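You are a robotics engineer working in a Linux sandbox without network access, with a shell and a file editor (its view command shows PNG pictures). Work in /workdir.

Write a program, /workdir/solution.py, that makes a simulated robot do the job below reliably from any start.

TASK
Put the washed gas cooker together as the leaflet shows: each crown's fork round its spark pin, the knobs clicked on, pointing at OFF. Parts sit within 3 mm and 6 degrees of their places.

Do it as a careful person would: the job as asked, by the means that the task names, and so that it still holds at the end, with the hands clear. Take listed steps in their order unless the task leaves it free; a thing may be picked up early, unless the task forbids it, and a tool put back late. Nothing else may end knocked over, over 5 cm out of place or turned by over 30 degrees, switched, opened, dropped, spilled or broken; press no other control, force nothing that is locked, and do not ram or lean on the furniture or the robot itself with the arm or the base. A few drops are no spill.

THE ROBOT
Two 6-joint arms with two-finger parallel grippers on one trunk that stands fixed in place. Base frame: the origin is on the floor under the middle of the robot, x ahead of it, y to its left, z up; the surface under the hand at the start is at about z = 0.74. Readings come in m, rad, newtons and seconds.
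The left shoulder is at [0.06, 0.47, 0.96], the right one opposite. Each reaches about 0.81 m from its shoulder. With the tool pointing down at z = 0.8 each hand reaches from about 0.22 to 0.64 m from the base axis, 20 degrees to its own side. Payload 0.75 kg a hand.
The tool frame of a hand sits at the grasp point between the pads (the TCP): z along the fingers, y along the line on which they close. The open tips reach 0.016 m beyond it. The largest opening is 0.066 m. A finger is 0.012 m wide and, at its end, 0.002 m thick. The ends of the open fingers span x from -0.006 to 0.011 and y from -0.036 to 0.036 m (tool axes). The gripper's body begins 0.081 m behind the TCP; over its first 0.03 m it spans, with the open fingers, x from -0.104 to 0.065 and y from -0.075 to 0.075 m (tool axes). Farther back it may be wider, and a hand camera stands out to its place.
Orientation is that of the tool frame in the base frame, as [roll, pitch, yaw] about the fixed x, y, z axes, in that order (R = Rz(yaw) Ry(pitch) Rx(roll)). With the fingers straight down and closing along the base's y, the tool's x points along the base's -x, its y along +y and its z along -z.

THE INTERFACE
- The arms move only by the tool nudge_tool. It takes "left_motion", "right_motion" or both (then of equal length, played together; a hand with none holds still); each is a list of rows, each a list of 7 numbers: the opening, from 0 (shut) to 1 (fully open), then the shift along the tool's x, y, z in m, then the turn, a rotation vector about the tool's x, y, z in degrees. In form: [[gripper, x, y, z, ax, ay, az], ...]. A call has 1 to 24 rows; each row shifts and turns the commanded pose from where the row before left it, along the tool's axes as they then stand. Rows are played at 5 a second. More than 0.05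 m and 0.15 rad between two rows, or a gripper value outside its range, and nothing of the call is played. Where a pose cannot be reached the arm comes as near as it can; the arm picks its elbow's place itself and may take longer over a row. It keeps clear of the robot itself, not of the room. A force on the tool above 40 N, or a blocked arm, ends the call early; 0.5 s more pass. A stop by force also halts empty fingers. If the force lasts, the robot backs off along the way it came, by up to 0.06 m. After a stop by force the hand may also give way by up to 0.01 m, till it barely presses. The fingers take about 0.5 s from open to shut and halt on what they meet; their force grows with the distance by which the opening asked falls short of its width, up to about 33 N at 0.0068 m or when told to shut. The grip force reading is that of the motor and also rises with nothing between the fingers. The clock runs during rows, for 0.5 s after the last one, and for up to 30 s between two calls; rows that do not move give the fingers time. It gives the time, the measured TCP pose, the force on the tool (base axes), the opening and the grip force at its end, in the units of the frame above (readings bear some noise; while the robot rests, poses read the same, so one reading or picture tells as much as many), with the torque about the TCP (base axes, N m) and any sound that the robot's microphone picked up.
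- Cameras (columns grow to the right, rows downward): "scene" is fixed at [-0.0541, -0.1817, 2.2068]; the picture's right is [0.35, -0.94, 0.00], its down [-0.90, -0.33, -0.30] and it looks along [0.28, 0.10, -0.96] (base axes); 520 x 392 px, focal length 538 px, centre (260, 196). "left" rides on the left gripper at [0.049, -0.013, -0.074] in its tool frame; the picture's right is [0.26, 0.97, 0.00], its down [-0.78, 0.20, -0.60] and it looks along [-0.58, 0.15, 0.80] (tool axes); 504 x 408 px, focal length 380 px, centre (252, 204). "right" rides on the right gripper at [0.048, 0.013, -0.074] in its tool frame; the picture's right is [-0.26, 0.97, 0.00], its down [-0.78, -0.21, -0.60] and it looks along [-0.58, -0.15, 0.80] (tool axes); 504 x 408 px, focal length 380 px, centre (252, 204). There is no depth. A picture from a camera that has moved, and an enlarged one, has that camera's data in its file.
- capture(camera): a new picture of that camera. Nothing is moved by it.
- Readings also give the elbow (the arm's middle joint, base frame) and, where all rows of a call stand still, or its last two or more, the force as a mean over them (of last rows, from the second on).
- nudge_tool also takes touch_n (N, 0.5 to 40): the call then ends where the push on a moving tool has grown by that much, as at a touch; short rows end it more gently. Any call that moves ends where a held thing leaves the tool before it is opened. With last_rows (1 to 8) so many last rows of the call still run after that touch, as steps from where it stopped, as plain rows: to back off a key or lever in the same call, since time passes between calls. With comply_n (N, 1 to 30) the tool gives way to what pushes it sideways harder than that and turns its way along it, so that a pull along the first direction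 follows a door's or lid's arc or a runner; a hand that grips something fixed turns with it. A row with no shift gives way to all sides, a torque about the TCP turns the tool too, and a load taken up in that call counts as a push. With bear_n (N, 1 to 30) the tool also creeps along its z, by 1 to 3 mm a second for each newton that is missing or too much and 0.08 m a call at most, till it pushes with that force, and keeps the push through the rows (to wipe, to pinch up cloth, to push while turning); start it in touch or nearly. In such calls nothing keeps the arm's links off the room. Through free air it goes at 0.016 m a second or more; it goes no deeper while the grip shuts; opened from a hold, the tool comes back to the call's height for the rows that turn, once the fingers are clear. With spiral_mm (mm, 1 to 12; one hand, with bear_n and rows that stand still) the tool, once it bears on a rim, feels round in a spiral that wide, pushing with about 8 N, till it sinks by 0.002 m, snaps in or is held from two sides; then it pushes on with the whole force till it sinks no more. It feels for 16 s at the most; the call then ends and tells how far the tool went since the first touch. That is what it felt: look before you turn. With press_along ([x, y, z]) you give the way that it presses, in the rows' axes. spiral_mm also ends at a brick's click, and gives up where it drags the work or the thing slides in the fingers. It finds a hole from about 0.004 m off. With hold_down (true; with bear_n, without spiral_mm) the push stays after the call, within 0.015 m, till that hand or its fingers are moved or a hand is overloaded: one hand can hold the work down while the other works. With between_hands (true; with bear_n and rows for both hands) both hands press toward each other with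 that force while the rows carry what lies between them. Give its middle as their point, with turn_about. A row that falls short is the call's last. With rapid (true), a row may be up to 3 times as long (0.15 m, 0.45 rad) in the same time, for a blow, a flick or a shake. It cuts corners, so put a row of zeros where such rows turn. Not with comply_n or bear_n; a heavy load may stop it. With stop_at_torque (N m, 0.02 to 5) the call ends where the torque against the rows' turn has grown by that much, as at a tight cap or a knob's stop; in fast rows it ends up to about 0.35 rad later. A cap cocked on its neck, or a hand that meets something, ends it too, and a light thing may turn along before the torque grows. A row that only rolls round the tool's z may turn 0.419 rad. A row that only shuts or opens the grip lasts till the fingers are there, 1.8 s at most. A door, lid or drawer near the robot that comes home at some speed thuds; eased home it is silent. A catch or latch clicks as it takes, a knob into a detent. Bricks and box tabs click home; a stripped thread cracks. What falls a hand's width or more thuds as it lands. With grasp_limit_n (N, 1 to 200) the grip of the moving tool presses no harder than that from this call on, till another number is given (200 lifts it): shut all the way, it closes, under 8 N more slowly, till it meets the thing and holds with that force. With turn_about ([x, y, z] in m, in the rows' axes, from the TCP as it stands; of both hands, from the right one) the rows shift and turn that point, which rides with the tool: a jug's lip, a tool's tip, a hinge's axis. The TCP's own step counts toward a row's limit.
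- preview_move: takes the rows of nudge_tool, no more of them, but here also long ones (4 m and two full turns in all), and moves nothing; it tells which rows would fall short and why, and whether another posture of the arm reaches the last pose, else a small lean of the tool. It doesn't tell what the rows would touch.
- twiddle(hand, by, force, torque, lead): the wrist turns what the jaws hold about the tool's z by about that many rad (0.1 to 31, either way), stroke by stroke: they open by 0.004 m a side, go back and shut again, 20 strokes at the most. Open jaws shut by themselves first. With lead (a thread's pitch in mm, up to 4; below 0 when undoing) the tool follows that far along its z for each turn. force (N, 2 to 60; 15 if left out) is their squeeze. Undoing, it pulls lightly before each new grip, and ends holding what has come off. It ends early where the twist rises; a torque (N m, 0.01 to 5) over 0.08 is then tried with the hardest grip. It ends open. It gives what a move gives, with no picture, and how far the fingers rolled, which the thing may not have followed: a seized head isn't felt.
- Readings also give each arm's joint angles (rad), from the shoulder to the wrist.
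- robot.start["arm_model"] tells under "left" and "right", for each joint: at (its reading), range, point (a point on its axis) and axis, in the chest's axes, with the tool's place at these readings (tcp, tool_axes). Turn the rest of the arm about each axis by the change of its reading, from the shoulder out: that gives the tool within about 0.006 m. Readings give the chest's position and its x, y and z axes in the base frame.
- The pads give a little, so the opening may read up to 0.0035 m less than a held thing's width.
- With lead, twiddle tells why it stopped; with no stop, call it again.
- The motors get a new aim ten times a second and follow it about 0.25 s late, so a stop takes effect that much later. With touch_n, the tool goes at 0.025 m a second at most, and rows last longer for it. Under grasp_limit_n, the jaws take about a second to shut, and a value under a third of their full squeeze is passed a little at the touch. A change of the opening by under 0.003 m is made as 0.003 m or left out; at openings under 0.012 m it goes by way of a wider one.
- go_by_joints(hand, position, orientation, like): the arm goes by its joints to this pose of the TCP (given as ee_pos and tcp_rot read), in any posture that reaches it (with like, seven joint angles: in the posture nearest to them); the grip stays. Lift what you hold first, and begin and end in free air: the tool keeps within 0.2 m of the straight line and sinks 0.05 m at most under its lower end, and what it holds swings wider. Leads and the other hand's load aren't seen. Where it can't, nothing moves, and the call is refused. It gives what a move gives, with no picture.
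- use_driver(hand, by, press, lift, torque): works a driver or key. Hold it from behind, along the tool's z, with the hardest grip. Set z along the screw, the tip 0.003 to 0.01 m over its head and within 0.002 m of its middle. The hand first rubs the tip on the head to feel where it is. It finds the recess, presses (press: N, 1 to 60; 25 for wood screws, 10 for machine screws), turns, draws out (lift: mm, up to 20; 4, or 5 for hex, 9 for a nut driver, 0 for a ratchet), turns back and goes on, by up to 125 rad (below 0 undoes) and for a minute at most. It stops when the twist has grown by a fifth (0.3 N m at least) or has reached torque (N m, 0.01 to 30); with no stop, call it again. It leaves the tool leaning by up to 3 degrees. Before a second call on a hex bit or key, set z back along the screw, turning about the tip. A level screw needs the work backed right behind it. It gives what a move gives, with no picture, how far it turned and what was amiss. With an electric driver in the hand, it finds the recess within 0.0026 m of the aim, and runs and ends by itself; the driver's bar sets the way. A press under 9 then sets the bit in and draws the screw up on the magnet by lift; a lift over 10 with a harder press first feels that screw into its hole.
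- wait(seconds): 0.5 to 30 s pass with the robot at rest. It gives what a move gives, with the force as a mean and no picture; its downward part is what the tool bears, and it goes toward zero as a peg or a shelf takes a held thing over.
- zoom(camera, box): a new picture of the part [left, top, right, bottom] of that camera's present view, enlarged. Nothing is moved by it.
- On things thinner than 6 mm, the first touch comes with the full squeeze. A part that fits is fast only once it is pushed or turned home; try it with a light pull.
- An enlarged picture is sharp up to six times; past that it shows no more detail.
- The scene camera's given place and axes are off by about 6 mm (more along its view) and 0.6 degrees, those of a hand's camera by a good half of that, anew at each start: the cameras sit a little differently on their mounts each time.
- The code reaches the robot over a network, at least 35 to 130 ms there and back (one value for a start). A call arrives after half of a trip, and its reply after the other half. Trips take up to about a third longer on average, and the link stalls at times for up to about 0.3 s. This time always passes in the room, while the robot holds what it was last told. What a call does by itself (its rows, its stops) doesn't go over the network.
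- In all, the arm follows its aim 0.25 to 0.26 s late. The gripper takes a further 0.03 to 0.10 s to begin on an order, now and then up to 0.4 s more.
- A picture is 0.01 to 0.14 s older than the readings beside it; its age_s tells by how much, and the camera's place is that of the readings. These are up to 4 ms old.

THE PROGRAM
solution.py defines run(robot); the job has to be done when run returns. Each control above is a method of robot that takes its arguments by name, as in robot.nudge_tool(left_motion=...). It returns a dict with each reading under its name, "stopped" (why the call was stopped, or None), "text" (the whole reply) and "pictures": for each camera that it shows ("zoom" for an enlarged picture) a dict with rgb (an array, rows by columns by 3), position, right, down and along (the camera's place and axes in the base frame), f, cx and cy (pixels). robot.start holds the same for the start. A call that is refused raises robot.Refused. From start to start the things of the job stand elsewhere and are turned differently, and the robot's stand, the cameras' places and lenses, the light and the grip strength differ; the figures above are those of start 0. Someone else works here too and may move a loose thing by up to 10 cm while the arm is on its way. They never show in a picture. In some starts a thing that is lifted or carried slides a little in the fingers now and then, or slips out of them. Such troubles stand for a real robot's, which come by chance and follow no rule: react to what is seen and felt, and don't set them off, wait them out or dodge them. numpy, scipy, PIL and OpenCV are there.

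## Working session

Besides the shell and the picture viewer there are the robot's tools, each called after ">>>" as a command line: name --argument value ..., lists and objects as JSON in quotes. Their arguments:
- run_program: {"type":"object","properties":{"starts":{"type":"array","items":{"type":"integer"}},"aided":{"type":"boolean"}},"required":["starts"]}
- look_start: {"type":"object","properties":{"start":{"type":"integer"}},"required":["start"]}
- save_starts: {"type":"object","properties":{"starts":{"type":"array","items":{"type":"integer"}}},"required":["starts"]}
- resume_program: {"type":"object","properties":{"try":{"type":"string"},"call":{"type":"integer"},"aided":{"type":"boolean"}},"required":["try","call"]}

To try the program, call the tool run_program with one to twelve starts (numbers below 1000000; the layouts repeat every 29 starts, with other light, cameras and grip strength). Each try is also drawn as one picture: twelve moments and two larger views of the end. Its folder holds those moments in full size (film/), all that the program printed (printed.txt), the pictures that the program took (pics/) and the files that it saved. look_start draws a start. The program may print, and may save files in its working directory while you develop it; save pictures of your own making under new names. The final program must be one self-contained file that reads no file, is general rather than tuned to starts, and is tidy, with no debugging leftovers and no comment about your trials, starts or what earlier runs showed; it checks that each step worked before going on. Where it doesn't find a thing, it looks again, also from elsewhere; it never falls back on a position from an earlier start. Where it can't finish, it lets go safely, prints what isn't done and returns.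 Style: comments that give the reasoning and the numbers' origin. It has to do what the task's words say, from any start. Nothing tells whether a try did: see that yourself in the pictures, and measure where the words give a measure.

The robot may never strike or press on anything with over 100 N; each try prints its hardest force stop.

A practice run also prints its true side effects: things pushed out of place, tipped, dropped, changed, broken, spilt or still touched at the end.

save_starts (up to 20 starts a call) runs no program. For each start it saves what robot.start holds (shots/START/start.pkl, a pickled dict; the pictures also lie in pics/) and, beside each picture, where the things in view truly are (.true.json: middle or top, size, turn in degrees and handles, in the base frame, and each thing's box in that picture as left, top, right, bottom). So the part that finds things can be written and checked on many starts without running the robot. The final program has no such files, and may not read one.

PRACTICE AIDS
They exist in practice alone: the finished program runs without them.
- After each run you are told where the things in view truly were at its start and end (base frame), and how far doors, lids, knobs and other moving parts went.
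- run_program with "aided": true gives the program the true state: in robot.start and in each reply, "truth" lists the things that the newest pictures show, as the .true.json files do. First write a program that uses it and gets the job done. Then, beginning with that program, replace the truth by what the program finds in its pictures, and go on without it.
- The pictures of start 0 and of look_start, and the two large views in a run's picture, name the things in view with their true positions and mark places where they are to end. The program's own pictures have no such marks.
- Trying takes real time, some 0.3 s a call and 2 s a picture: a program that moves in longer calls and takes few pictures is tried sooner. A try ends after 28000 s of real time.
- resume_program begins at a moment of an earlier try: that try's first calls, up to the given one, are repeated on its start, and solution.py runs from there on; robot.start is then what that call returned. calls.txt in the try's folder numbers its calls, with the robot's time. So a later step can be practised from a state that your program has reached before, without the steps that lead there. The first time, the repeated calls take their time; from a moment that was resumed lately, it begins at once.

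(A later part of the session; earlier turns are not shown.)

```bash
cd /workdir; ls; ls dev dev/src; wc -l dev/src/*; cat dev/build.sh; cat dev/dbg.py; cat dev/lg.sh
```

```text
__pycache__
dev
pics
runs
shots
solution.py
start0
dev:
a.png
b.png
ba.py
ba.txt
ba0.pkl
ba1.pkl
ba2.pkl
ba2.py
ba3.py
build.sh
dbg.py
e10.py
e2.py
e3.py
e4.py
e5.py
e6.py
e7.py
e8.py
e9.py
ed.py
fing.py
g_cap.png
g_crown.png
g_knob.png
g_support.png
geo.py
kin.py
lay.py
lg.sh
lib7.py
m1.png
m2.png
mont.py
o1.txt
o2.txt
off.py
ov.py
partviews.pkl
src
t1.py
t10.py
t11.py
t12.py
t13.py
t14.py
t15.py
t16.py
t17.py
t18.py
t19.py
t2.py
t20.py
t21.py
t22.py
t23.py
t3.py
t4.py
t5.py
t6.py
t7.py
t8.py
t9.py
tile.py
util.py
vis0.py

dev/src:
00_head.py
20_vision.py
25_solids.py
30_things.py
32_parts.py
35_arm.py
40_calib.py
50_survey.py
55_room.py
60_hand.py
70_job.py
  102 dev/src/00_head.py
  183 dev/src/20_vision.py
   77 dev/src/25_solids.py
   78 dev/src/30_things.py
  132 dev/src/32_parts.py
  215 dev/src/35_arm.py
   93 dev/src/40_calib.py
  106 dev/src/50_survey.py
  147 dev/src/55_room.py
  166 dev/src/60_hand.py
  156 dev/src/70_job.py
 1455 total
#!/bin/bash
cd /workdir
if [ "$1" = final ]; then cat dev/src/*.py | grep -v '#DBG$' > solution.py; else cat dev/src/*.py dev/dbg.py "$@" > solution.py; fi
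python -m py_compile solution.py && wc -l solution.py
# ---- dev harness
import re as _re, pickle, time as _time, os as _os, traceback as _tb
np.set_printoptions(linewidth=250,suppress=True,precision=1)
_LOG=open('log.txt','w'); _KEEP=[]; _N=[0]; _R=[None]
def T6(p): return to_twist(p)*[1e3,1e3,1e3,57.3,57.3,57.3]
def say(*a):
    print(_re.sub(r"np.float64\((.*?)\)",r"\1"," ".join(str(round(x,2) if isinstance(x,float) else x) for x in a)),file=_LOG,flush=True)
def keep(tag,*a):
    _KEEP.append((tag,[dict(rgb=x.rgb,f=x.f,centre=x.centre,camera=x.camera,given=x.given,free=np.packbits(x.free),reading=getattr(x,'reading',None)) if isinstance(x,View) else x for x in a]))
def note(tag,part,found,prior,view,outline=None):
    _N[0]+=1; outline=outline or part.outline
    say(f'  [{_N[0]}/c{_R[0].n}] {tag} {part.name if part else ""} share {found.share:.2f} hits {found.hits:.0f}',T6(inv(prior)@found.pose))
    a=(255*(view.rgb[:,:,::-1]/255.)**.6).astype(np.uint8); a=np.ascontiguousarray(a); a[view.free==0]//=np.array([1,1,2],np.uint8)
    P,_=outline(apply(inv(found.pose),view.camera[:3,3])); uv=view.pixels(apply(found.pose,P))
    for u in np.round(uv[view.is_free(uv)]).astype(int): a[u[1],u[0]]=(0,0,255)
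    cv2.putText(a,f'{_N[0]} {tag} {found.share:.2f}',(5,15),0,0.5,(0,0,255),1); cv2.imwrite(f'o{_N[0]:03d}.jpg',a,[1,93])
    keep(tag,_N[0],part.name if part else None,found.pose,prior,view,_R[0].truth)
class Spy:
    def __init__(s,r): s.r=r; s.start=r.start; s.Refused=r.Refused; s.n=0; s.truth=None; _R[0]=s
    def __getattr__(s,name):
        def f(**k):
            s.n+=1; o=getattr(s.r,name)(**k); s.truth=o.get('truth',s.truth)
            if o.get('stopped'): say('   STOP',s.n,o['stopped'],o.get('time'))
            if o.get('sound') or o.get('sounds'): say('   SOUND',s.n,o.get('sound'),o.get('sounds'))
            return o
        return f
_run=run
def run(robot):
    t=_time.time()
    try: _run(Spy(robot))
    except Exception:
        say(_tb.format_exc()); print(_tb.format_exc()[-600:])
    say('calls',_R[0].n,'real',round(_time.time()-t))
    pickle.dump(_KEEP,open('keep.pkl','wb'))
#!/bin/bash
# lg.sh RUN [from-pattern] [grep -v pattern]
d=$(ls -d /workdir/runs/$1* | tail -1)
sed -n "/${2:-final cost\|relay cost}/,\$p" $d/log.txt | tr -s ' ' | sed 's/\[ /[/g' | grep -v '^ File\|^ *[~^]*$' | awk '/^ de /{l=l"|"substr($0,5); next} {if(l){print " de" l; l=""}; print}' | grep -v "${3:-xxxx}" | cut -c1-${4:-400}
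```

```bash
cd /workdir/dev/src; cat 00_head.py 20_vision.py 25_solids.py
```

```text
"""Put the washed gas cooker together: crowns, caps, pot supports, then knobs.

The fixed camera finds the cooker and the parts. Each hand's camera is then
calibrated against its own fingers and against the cooker, because the joint
readings are degrees off. Every part is measured before the grasp, in the hand
and on its seat by fitting a model of its edges to the picture. A part that one
arm cannot carry to its seat with a nearly upright hand is first set down where
that arm, or the other one, can take it well.

Lengths are in metres, angles in radians, poses are 4 x 4 matrices in the base
frame unless their name says otherwise.
"""
import collections
import itertools

import cv2
import numpy as np
from scipy.spatial.transform import Rotation

MM = 0.001
DEG = np.pi / 180
UP = np.array([0.0, 0.0, 1.0])


class Trouble(Exception):
    """A step did not work out; the caller looks again and retries."""


# ---------------------------------------------------------------- poses

def rot_y(a):
    c, s = np.cos(a), np.sin(a)
    return np.array([[c, 0, s], [0, 1, 0], [-s, 0, c]])


def rot_z(a):
    c, s = np.cos(a), np.sin(a)
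    return np.array([[c, -s, 0], [s, c, 0], [0, 0, 1]])


def frame(position=(0, 0, 0), axes=np.eye(3)):
    pose = np.eye(4)
    pose[:3, :3], pose[:3, 3] = axes, position
    return pose


def level(position=(0, 0, 0), yaw=0.0):
    return frame(position, rot_z(yaw))


def inv(pose):
    return frame(-pose[:3, :3].T @ pose[:3, 3], pose[:3, :3].T)


def apply(pose, points):
    return np.asarray(points) @ pose[:3, :3].T + pose[:3, 3]


def from_twist(twist):
    """Pose from six numbers: a shift and a rotation vector."""
    return frame(twist[:3], cv2.Rodrigues(np.array(twist[3:], float))[0])


def to_twist(pose):
    return np.r_[pose[:3, 3], Rotation.from_matrix(pose[:3, :3]).as_rotvec()]


def shifted(pose, shift):
    return frame(pose[:3, 3] + shift, pose[:3, :3])


def blend(a, b, share):
    return a @ from_twist(share * to_twist(inv(a) @ b))


def yaw_of(pose):
    return np.arctan2(pose[1, 0] - pose[0, 1], pose[0, 0] + pose[1, 1])


def tilt_of(pose):
    return np.arccos(np.clip(pose[2, 2], -1, 1))


def wrap(angle, period=2 * np.pi):
    return (angle + period / 2) % period - period / 2


def norm(vector):
    return float(np.linalg.norm(vector))


def unit(vectors):
    return vectors / (np.linalg.norm(vectors, axis=-1, keepdims=True) + 1e-12)


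def hand_axes(heading, lean):
    """Fingers down, then leant toward `heading`, the way the hand's camera looks.

    The fingers always close along a level line."""
    return rot_z(heading) @ rot_y(-lean) @ np.diag([-1.0, 1.0, -1.0])


# ---------------------------------------------------------------- fitting edges

class View:
    """A picture with its camera. An outline is a function of the eye's place in a
    thing's own frame that gives points on the visible edges and their directions."""

    def __init__(self, picture):
        self.rgb, self.f = np.asarray(picture["rgb"]), picture["f"]
        self.centre = np.array([picture["cx"], picture["cy"]]) - 0.5
        axes = np.array([picture["right"], picture["down"], picture["along"]]).T
        self.given = frame(picture["position"], Rotation.from_matrix(axes).as_matrix())
        self.camera = self.given
        self.free = np.zeros(self.rgb.shape[:2], np.uint8)
        self.free[3:-3, 3:-3] = 1
        # The root evens out the contrast between black parts and bright steel.
        image = cv2.GaussianBlur(16 * np.sqrt(self.rgb.astype(np.float32) + 4), (0, 0), 0.8)
        self.gx = cv2.Sobel(image, cv2.CV_32F, 1, 0) / 8
        self.gy = cv2.Sobel(image, cv2.CV_32F, 0, 1) / 8
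        self.fields = {}

    def project(self, points):
        """Pixels of points given in the camera's frame."""
        return self.centre + self.f * points[..., :2] / np.maximum(points[..., 2:], 1e-3)

    def pixels(self, points):
        return self.project(apply(inv(self.camera), points))

    def on_plane(self, pixels, height):
        rays = np.c_[(np.atleast_2d(pixels) - self.centre) / self.f, np.ones(np.size(pixels) // 2)]
        rays = rays @ self.camera[:3, :3].T
        return self.camera[:3, 3] + rays * (height - self.camera[2, 3]) / rays[:, 2:]

    def sample(self, image, pixels):
        if not pixels.size:
            return np.zeros(pixels.shape[:2] + image.shape[2:])
        return cv2.remap(image, pixels.astype(np.float32), None, cv2.INTER_LINEAR)

    def is_free(self, pixels):
        return self.sample(self.free, pixels[None])[0] > 0

    def hide(self, points, margin=3):
        """Mask out the hull of these points (base frame) as standing in the way."""
        local = apply(inv(self.camera), points)
        pixels = self.project(local[local[:, 2] > 0.005])
        if len(pixels) > 2:
            hull = cv2.convexHull(np.clip(pixels, -5000, 5000).round().astype(np.int32))
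            cv2.fillConvexPoly(self.free, hull, 0)
            cv2.polylines(self.free, [hull], True, 0, 2 * margin + 1)
        self.fields = {}

    def scale(self, pose):
        """Pixels per metre at this place."""
        return self.f / norm(pose[:3, 3] - self.camera[:3, 3])

    def brightness(self, points):
        """The median grey value at those of the points that are in view."""
        pixels = self.pixels(points)
        values = self.sample(self.rgb, pixels[None])[0][self.is_free(pixels)]
        return float(np.median(values)) if len(values) else np.nan

    def _trace(self, local, directions):
        pixels = self.project(local)
        return pixels, unit(self.project(local + 1e-4 * directions) - pixels)

    def match(self, outline, poses, blur):
        """For each pose, how well edges in the picture run along the outline (about 0 to 1)."""
        if blur not in self.fields:
            power = (self.gx ** 2 + self.gy ** 2).mean(2) + 2.5 ** 2
            doubled = np.dstack([(self.gy ** 2 - self.gx ** 2).mean(2), (-2 * self.gx * self.gy).mean(2)])
            self.fields[blur] = cv2.GaussianBlur(doubled * (self.free / power)[..., None], (0, 0), blur)
        poses = inv(self.camera) @ np.array(poses)
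        points, directions = outline(inv(poses[len(poses) // 2])[:3, 3])
        if not len(points):
            return np.zeros(len(poses))
        scores = []
        for batch in np.array_split(poses.astype(np.float32), len(poses) // 500 + 1):
            axes = batch[:, :3, :3].transpose(0, 2, 1)
            pixels, t = self._trace(points @ axes + batch[:, None, :3, 3], directions @ axes)
            got = self.sample(self.fields[blur], pixels)
            scores.append((got[..., 0] * (t[..., 0] ** 2 - t[..., 1] ** 2)
                           + got[..., 1] * 2 * t[..., 0] * t[..., 1]).mean(1))
        return np.concatenate(scores)

    def edges(self, pixels, along, reach):
        """The offset across `along` to the likeliest edge near each pixel, and its weight."""
        across = np.stack([along[:, 1], -along[:, 0]], 1)
        steps = np.arange(-reach - 1, reach + 1.01, 0.5)
        slope = 0
        for side in (-1.5, 0, 1.5):
            at = (pixels + side * along)[:, None] + steps[None, :, None] * across[:, None]
            slope = slope + (self.sample(self.gx, at) * across[:, 0, None, None]
                             + self.sample(self.gy, at) * across[:, 1, None, None]) / 3
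        slope = np.sqrt((slope ** 2).mean(2))
        a, b, c = slope[:, :-2], slope[:, 1:-1], slope[:, 2:]
        weight = np.where((b > a) & (b >= c) & (b > 1), b * b / (b * b + 9), 0)
        offset = steps[1:-1] + 0.25 * np.clip((a - c) / np.minimum(a - 2 * b + c, -1e-6), -1, 1)
        best = np.arange(len(b)), (weight * np.exp(-0.5 * (offset / (0.6 * reach)) ** 2)).argmax(1)
        return across, offset[best], weight[best]

    def fit(self, outline, prior, spread, start=None, reaches=(6, 5, 4, 3, 3, 2, 2)):
        """Pull a pose onto the picture's edges.

        `spread` is the covariance of the pose about `prior` (or its six standard
        deviations) in the thing's own frame; `reaches` are the search widths in
        pixels, one for each round."""
        spread = np.diag(np.square(spread)) if np.ndim(spread) == 1 else spread
        stiffness = np.linalg.inv(spread)
        pose = prior if start is None else start
        for reach in reaches:
            seen = inv(self.camera) @ pose
            points, directions = outline(inv(seen)[:3, 3])
            local = apply(seen, points)
            pixels, along = self._trace(local, directions @ seen[:3, :3].T)
            keep = self.is_free(pixels) & (local[:, 2] > 0.02)
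            if keep.sum() < 8:
                return Fit(pose, np.zeros((6, 6)), 0.0, 0.0)
            points, local = points[keep], local[keep]
            across, offset, weight = self.edges(pixels[keep], along[keep], reach)
            pull = np.c_[across, -(across * local[:, :2]).sum(1) / local[:, 2]] * self.f / local[:, 2:]
            pull = pull @ seen[:3, :3]
            slopes = np.c_[pull, np.cross(points, pull)]
            away, step = to_twist(inv(prior) @ pose), np.zeros(6)
            for _ in range(5):
                trust = weight / (1 + ((offset - slopes @ step) / (0.3 * reach)) ** 2)
                information = slopes.T @ (slopes * trust[:, None])
                step = np.linalg.solve(information + stiffness, slopes.T @ (trust * offset) - stiffness @ away)
            pose = pose @ from_twist(step)
        hits = (weight * (np.abs(offset - slopes @ step) < 1)).sum()
        return Fit(pose, information, hits, hits / len(weight))


class Fit:
    """A fitted pose. `hits` counts the outline's points that lie within a pixel of
    an edge, weighted by contrast; `share` is their part of those in view."""

    def __init__(self, pose, information, hits, share):
        self.pose, self.information, self.hits, self.share = pose, information, hits, share


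def grid(pose, reach, step):
    """Poses shifted over a level square round `pose`."""
    steps = np.arange(-reach, reach + step / 2, step)
    poses = np.tile(pose, (len(steps) ** 2, 1, 1))
    poses[:, :2, 3] += np.array(list(itertools.product(steps, steps)))
    return poses


def ring(centre, radius, count):
    """Points of a level circle, their directions and their outward normals."""
    angles = (np.arange(count) + 0.5) * 2 * np.pi / count
    out = np.c_[np.cos(angles), np.sin(angles), np.zeros(count)]
    return np.asarray(centre) + radius * out, np.cross(UP, out), out


def circle(centre, radius, count, eye=None, facing=0.0, rise=0.0):
    """A level circle. With an eye, only where the wall at it faces the eye; the
    wall's normal rises by `rise` for a cone, and a negative radius looks inward."""
    points, directions, out = ring(centre, abs(radius), count)
    if eye is None:
        return points, directions
    normals = unit(np.sign(radius) * out + rise * UP)
    keep = (normals * unit(eye - points)).sum(1) > facing
    return points[keep], directions[keep]


def line(a, b, count):
    a, b = np.array(a, float), np.array(b, float)
    return a + np.outer((np.arange(count) + 0.5) / count, b - a), np.tile(unit(b - a), (count, 1))


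def rod(a, b, radius, count, eye):
    """The two sides of a round rod, as the eye sees them."""
    points, directions = line(a, b, count)
    toward = eye - a - directions[0] * ((eye - a) @ directions[0])
    sine = radius / norm(toward)
    side = np.cross(directions[0], unit(toward)) * np.sqrt(max(0, 1 - sine ** 2))
    return [(points + radius * (sine * unit(toward) + s * side), directions) for s in (1, -1)]


def joined(edges):
    return np.vstack([e[0] for e in edges]), np.vstack([e[1] for e in edges])


# ---------------------------------------------------------------- solids

def rim(points, along, a, b, bevel, eye, crease):
    """What shows of a rounded edge between faces with the normals `a` and `b`: its
    silhouette, and with `crease` also the edge itself where both faces are in view."""
    toward = unit(eye - points)
    fa, fb = (a * toward).sum(1, keepdims=True), (b * toward).sum(1, keepdims=True)
    keep = ((fa * fb < 0) | (crease & (fa > 0.15) & (fb > 0.15)))[:, 0]
    return (points + bevel * (unit(abs(fb) * a + abs(fa) * b) - a - b))[keep], along[keep]


class Drum:
    """An upright round solid, hollow if it has a bore. Sizes are given in mm."""

    def __init__(self, radius, low, high, bore=0.0, bevel=0.0, crease=False, count=72):
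        self.radius, self.low, self.high, self.bore, self.bevel = np.array([radius, low, high, bore, bevel]) * MM
        self.crease, self.count = crease, count

    def contains(self, points):
        r, z = np.hypot(points[..., 0], points[..., 1]), points[..., 2]
        return (r < self.radius) & (r >= self.bore) & (z > self.low) & (z < self.high)

    def edges(self, eye):
        found = []
        for radius, side in ((self.radius, 1), (self.bore, -1))[:1 + (self.bore > 0)]:
            for height, face in ((self.high, UP), (self.low, -UP)):
                points, along, out = ring(height * UP, radius, self.count)
                found.append(rim(points, along, side * out, face, self.bevel, eye, self.crease))
        if np.hypot(*eye[:2]) > 2 * self.radius:
            found += rod((self.low + self.bevel) * UP, (self.high - self.bevel) * UP, self.radius, 4, eye)
        return found

    def hulls(self):
        """Convex pieces; a thin ring is cut up, so that its opening stays free."""
        points = np.stack([ring(z * UP, r, 24)[0] for z in (self.low, self.high) for r in (self.bore, self.radius)], 1)
        if self.bore < 0.8 * self.radius:
            return [points.reshape(-1, 3)]
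        return list(np.concatenate([points, np.roll(points, 1, 0)], 1))


class Block:
    """A box between two corners (mm), turned by `yaw` about the thing's axis."""

    def __init__(self, low, high, bevel=0.0, yaw=0.0, step=2.0):
        self.bounds, self.bevel, self.axes = np.array([low, high]) * MM, bevel * MM, rot_z(yaw)
        lines = []
        for k, i, j in ((0, 1, 2), (1, 2, 0), (2, 0, 1)):
            for si, sj in itertools.product((0, 1), repeat=2):
                ends = self.bounds.copy()
                ends[:, i], ends[:, j] = self.bounds[si, i], self.bounds[sj, j]
                ends[:, k] += self.bevel, -self.bevel
                points, along = line(*ends, int(round((high[k] - low[k]) / step, 1)) or 1)
                faces = (2 * si - 1) * np.eye(3)[i], (2 * sj - 1) * np.eye(3)[j]
                lines.append(np.stack(np.broadcast_arrays(points, along, *faces)))
        self.lines = np.concatenate(lines, 1) @ self.axes.T

    def contains(self, points):
        local = points @ self.axes
        return ((local > self.bounds[0]) & (local < self.bounds[1])).all(-1)

    def edges(self, eye):
        return [rim(*self.lines, self.bevel, eye, False)]

    def hulls(self):
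        return [np.array(list(itertools.product(*self.bounds.T))) @ self.axes.T]


def solid_outline(solids, blockers=()):
    """The outline of some solids, less what they or the `blockers` hide."""
    def outline(eye):
        points, along = joined([edge for solid in solids for edge in solid.edges(eye)])
        rays = points[:, None] + np.geomspace(3 * MM, 70 * MM, 24)[:, None] * unit(eye - points)[:, None]
        hidden = np.any([solid.contains(rays).any(1) for solid in (*solids, *blockers)], 0)
        return points[~hidden], along[~hidden]
    return outline
```

```bash
cd /workdir/dev/src; cat 30_things.py 32_parts.py
```

```text
# ---------------------------------------------------------------- the things

# All sizes were measured in pictures from several sides.
FULL_OPENING = 66 * MM
# A finger: its inner face narrows to a 10 mm edge, 16.5 mm beyond the TCP.
TIP = np.array([2.9, 0, 16.5]) * MM
FINGER = np.array([[7.8, 0, 16.5], [-2.0, 0, 16.5], [-18.6, 4.5, -30],
                   [7.8, 2.1, 16.5], [17.2, 22.2, -30]]) * MM
FINGER_BLADE = np.vstack([FINGER, np.array([[-18.6, 22.2, -30], [17.2, 4.5, -30]]) * MM])
# The thick root of a finger, which hides much when the fingers are near each other.
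FINGER_ROOT = np.array([[x, y, z] for x in (-24, 21) for y in (3, 27) for z in (-27, -60)]) * MM
FINGER_SKIN = np.array([FINGER_BLADE[tip] + (FINGER_BLADE[root] - FINGER_BLADE[tip]) * back / 46.5
                        for tip, root in ((0, 6), (1, 2), (3, 4), (1, 5)) for back in (0, 3, 7, 12, 19, 27, 36, 46.5)])
# The fingers' rails, the box that sticks out opposite the camera, and the camera in its own frame.
HAND_BODY = np.array([(x, y, z) for xs, ys in (((-22, 22), range(-75, 76, 25)), ((-104, -80, -55), (-24, 0, 24)))
                      for x in xs for y in ys for z in (-81, -111)]) * MM
CAMERA_BOX = np.array(list(itertools.product((-9, 9), (-9, 9), (0, -12)))) * MM

# The cooker's frame lies on its top under the middle burner; x points from the
# knobs to the burners, which is also the way to OFF and to the spark pins.
COOKER_HEIGHT = 58 * MM
COOKER_FRONT, COOKER_BACK, COOKER_SIDE, COOKER_BEVEL = -130.7 * MM, 85 * MM, 250.5 * MM, 4 * MM
COOKER_BOX = np.array(list(itertools.product((COOKER_FRONT, COOKER_BACK), (-COOKER_SIDE, COOKER_SIDE), (-COOKER_HEIGHT, 0))))
BURNERS = (166.7 * MM, 0.0, -166.7 * MM)
DISH_FOOT, DISH_TOP, DISH_HEIGHT = 54.15 * MM, 50.5 * MM, 5.75 * MM
SOCKET_HEIGHT = 15.6 * MM
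STEM_X, STEM_RADIUS, STEM_HEIGHT = -105.1 * MM, 2.9 * MM, 13 * MM
SIZES = ("small", "medium", "large")
SOCKET = dict(zip(SIZES, np.array([15.7, 17.3, 18.8]) * MM))
BORE = dict(zip(SIZES, np.array([8.7, 10.25, 11.8]) * MM))
PIN_X = dict(zip(SIZES, np.array([27.2, 31.3, 35.4]) * MM))
PIN_HEIGHT = 29 * MM
# The gas inlet sticks out at the back: x, y, radius and top of a cylinder round it.
INLET = (95 * MM, 190 * MM, 15 * MM, -15 * MM)


def finger_points(points, opening):
    return [(points + [0, opening / 2, 0]) * [1, side, 1] for side in (1, -1)]


def finger_outline(opening):
    edges = []
    for near, far, root, outer, outer_root in finger_points(FINGER, opening):
        edges += [line(near + 0.1 * (far - near), far + 0.1 * (near - far), 10),
                  line(far + 0.03 * (root - far), far + 0.8 * (root - far), 24),
                  line(outer + 0.03 * (outer_root - outer), outer + 0.55 * (outer_root - outer), 24)]
    return lambda eye: joined(edges)


def socket_edges(y, size, eye):
    return [circle((0, y, SOCKET_HEIGHT), SOCKET[size], 36),
            circle((0, y, SOCKET_HEIGHT), BORE[size], 24),
            circle((0, y, DISH_HEIGHT), SOCKET[size], 36, eye, 0.25)]


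def cooker_outline(sizes):
    """`sizes` names each burner's socket, or holds None where it is unknown or covered."""
    def outline(eye):
        edges = []
        for y, size in zip(BURNERS, sizes):
            edges += [circle((0, y, 0), DISH_FOOT, 90, eye, 0.25, (DISH_FOOT - DISH_TOP) / DISH_HEIGHT),
                      circle((0, y, DISH_HEIGHT), DISH_TOP, 90),
                      circle((STEM_X, y, STEM_HEIGHT), STEM_RADIUS, 12)]
            edges += rod((STEM_X, y, 2 * MM), (STEM_X, y, STEM_HEIGHT - MM), STEM_RADIUS, 5, eye)
            edges += socket_edges(y, size, eye) if size else []
        # The top's rounded edges are sharp only where they stand against the table.
        b = COOKER_BEVEL
        corners = np.array([(COOKER_BACK - b, COOKER_SIDE - b, -b), (COOKER_BACK - b, b - COOKER_SIDE, -b),
                            (COOKER_FRONT + b, b - COOKER_SIDE, -b), (COOKER_FRONT + b, COOKER_SIDE - b, -b)])
        for start, end in zip(corners, np.roll(corners, -1, 0)):
            out = np.cross(UP, unit(end - start))
            if (eye - start) @ out < 0:
                sides = rod(start, end, b, int(norm(end - start) / (5 * MM)), eye)
                edges.append(max(sides, key=lambda side: side[0][0] @ out))
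        return joined(edges)
    return outline


class Grip:
    """A way to take a part; sizes are given in mm. The fingers close on `width`, with
    their tips `height` over its foot and `back` from its axis. Leaning, their edge
    dips at its rear end, so they go up and ahead by `lift` times the lean's sine.
    A grip with a `cost` is the less sure one; a `makeshift` is good for fetching but not for seating."""

    def __init__(self, width, height, lift=0.0, back=0.0, headings=None, cost=0.0, makeshift=False):
        self.width, self.height, self.lift, self.back = np.array([width, height, lift, back]) * MM
        self.opening = min(FULL_OPENING, self.width + 18 * MM)
        self.headings, self.cost, self.makeshift = headings, cost, makeshift

    def pose(self, heading, lean):
        """The hand's pose in the part's frame."""
        axes, lift = hand_axes(heading, lean), self.lift * np.sin(lean)
        return frame(rot_z(heading) @ (lift - self.back, 0, self.height + lift) - axes @ TIP, axes)


class Part:
    """A loose part. Its frame lies at the middle of its foot, with x along the fork
    or the knob's mark. The first `round_solids` of its solids look alike at any yaw.

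    period     the yaw after which it repeats itself, 0 if it is round
    rise       the height of its foot over the cooker's top when it is seated
    sink       how far it goes down from first meeting its seat until it is home
    foot       the radius that it stands on
    easy_lean  the hand's lean up to which it is seated without trouble
    plain      the share of its outline that must fit for it to count as seen
    slack      the yaw from its seat that is accepted: 6 degrees less the measuring error
    """
    size, period, round_solids, easy_lean, plain, slack = None, 2 * np.pi, 1, 30 * DEG, 0.4, 4.5 * DEG

    def __init__(self):
        self.pose, self.home, self.seat, self.seated = None, None, None, False
        self.outline = solid_outline(self.solids)
        self.hulls = [hull for solid in self.solids for hull in solid.hulls()]
        self.corners = np.vstack(self.hulls)
        self.radius, self.height = np.hypot(*self.corners[:, :2].T).max(), self.corners[:, 2].max()
        self.name = f"{self.size} {self.kind}" if self.size else self.kind

    def posts(self):
        """Upright cylinders (x, y, radius, top) that enclose the part."""
        return np.array([[*self.pose[:2, 3], self.radius, apply(self.pose, self.corners)[:, 2].max()]])

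    def in_the_way(self, points):
        """Whether points of the hand (last axis but one) would meet the part where they should not."""
        return np.zeros(points.shape[:-2], bool)

    def locate(self, view, guess, reach, spread):
        """Find the part, at any yaw, within `reach` of a guessed pose."""
        scale = view.scale(guess)
        blur = max(1.0, round(0.7 * MM * scale))
        centred = solid_outline(self.solids[:self.round_solids])
        guesses = grid(guess, reach, blur / scale)
        pose = guesses[view.match(centred, guesses, blur).argmax()]
        pose = view.fit(centred, pose, spread, reaches=(4, 3, 2)).pose
        if self.period:
            keys = solid_outline(self.solids[self.round_solids:], self.solids[:self.round_solids])
            turned = [pose @ level(yaw=yaw) for yaw in np.arange(0, self.period, 3 * DEG)]
            pose = max(turned, key=lambda each: view.match(keys, [each], blur)[0])
        return view.fit(self.outline, self.right_way_round(view, pose), spread)

    def right_way_round(self, view, pose):
        return pose

    def turn_from(self, a, b):
        """The least yaw that takes the part from one pose to looking as in another."""
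        return wrap(yaw_of(b) - yaw_of(a), self.period) if self.period else 0.0


class Crown(Part):
    kind, round_solids = "crown", 2
    # Round the pin the fork has under 6 degrees of play; beside it, it would be over 15 off.
    slack = 9 * DEG
    # Its 9 mm spigot goes into the socket.
    sink, rise = 9 * MM, SOCKET_HEIGHT - 9 * MM

    def __init__(self, size):
        radius, hole = {"small": (21, 5.8), "medium": (25, 7.3), "large": (29, 8.8)}[size]
        self.size, self.foot = size, BORE[size]
        self.solids = [Drum(radius - 0.45, 14, 21, radius - 8.2, crease=True), Drum(radius, 9, 14, hole, crease=True),
                       Block((radius - 1, 4.2, 9), (radius + 11, 7.2, 14), 0.5, step=1.2),
                       Block((radius - 1, -7.2, 9), (radius + 11, -4.2, 14), 0.5, step=1.2)]
        # Along its whole wall, which leaves room to slide; or else higher up, at worst just over the fork.
        self.grips = [Grip(2 * radius, 6, lift=3), Grip(2 * radius, 11, cost=1),
                      Grip(2 * radius, 15.5, lift=5, cost=4, makeshift=True)]
        super().__init__()

    def posts(self):
        body, fork = self.solids[1].radius, apply(self.pose, (self.radius - 6 * MM, 0, 14 * MM))
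        return np.array([[*self.pose[:2, 3], body, super().posts()[0, 3]], [*fork[:2], 9.5 * MM, fork[2]]])

    def in_the_way(self, points):
        x, y, z = np.moveaxis(points, -1, 0)
        return ((x > 0) & (x < self.radius + 2 * MM) & (abs(y) < 8.5 * MM) & (z < 15 * MM)).any(-1)


class Cap(Part):
    kind, period = "cap", 0
    # Its disc ends on top of the 21 mm crown, with the 6.5 mm spigot in the crown's recess.
    sink, rise = 6.5 * MM, Crown.rise + 14.5 * MM

    def __init__(self, size):
        radius = {"small": 21.5, "medium": 25.5, "large": 29.5}[size]
        self.size, self.foot = size, (radius - 9.5) * MM
        self.solids, self.grips = [Drum(radius, 6.5, 11, bevel=0.7)], [Grip(2 * radius, 3.5, lift=2.5)]
        super().__init__()


class Support(Part):
    kind, period, foot, easy_lean = "pot support", np.pi / 2, 60 * MM, 25 * DEG
    # Its ring goes round the dish, with the prongs on the diagonals as in the leaflet.
    sink, rise = DISH_HEIGHT, 0.0
    solids = [Drum(59.4, 0, 10, 55, 0.3)] + [Block(low, (63.6, 2.25, 45.5), 0.9, yaw * DEG, 3.7)
                                             for yaw in (45, 135, 225, 315)
                                             for low in ((55.5, -2.25, 1), (34.3, -2.25, 37))]
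    # By the inner end of the nearest prong, as close to its middle as can be.
    grips = [Grip(4.5, 32, back=42, headings=(45, 135, 225, 315))]


class Knob(Part):
    kind, foot, easy_lean = "knob", 16 * MM, 15 * DEG
    sink, rise = 12 * MM, 1 * MM
    solids = [Drum(16, 0, 12, bevel=0.7), Block((-15.2, -5.7, 12), (15.2, 5.7, 25.5), 2.3, step=1.5),
              Block((2.3, -1.25, 25.5), (13.4, 1.25, 25.9), step=1.0)]
    # By its ridge, just over the disc, which then bears the push onto the stem; or else by the disc.
    grips = [Grip(11.4, 14, lift=3, headings=(0, 180)), Grip(32, 3.5, lift=2.5, cost=0.5, makeshift=True)]

    def right_way_round(self, view, pose):
        mark = line((4 * MM, 0, 26 * MM), (12 * MM, 0, 26 * MM), 9)[0]
        return max((pose, pose @ level(yaw=np.pi)), key=lambda each: view.brightness(apply(each, mark)))
```

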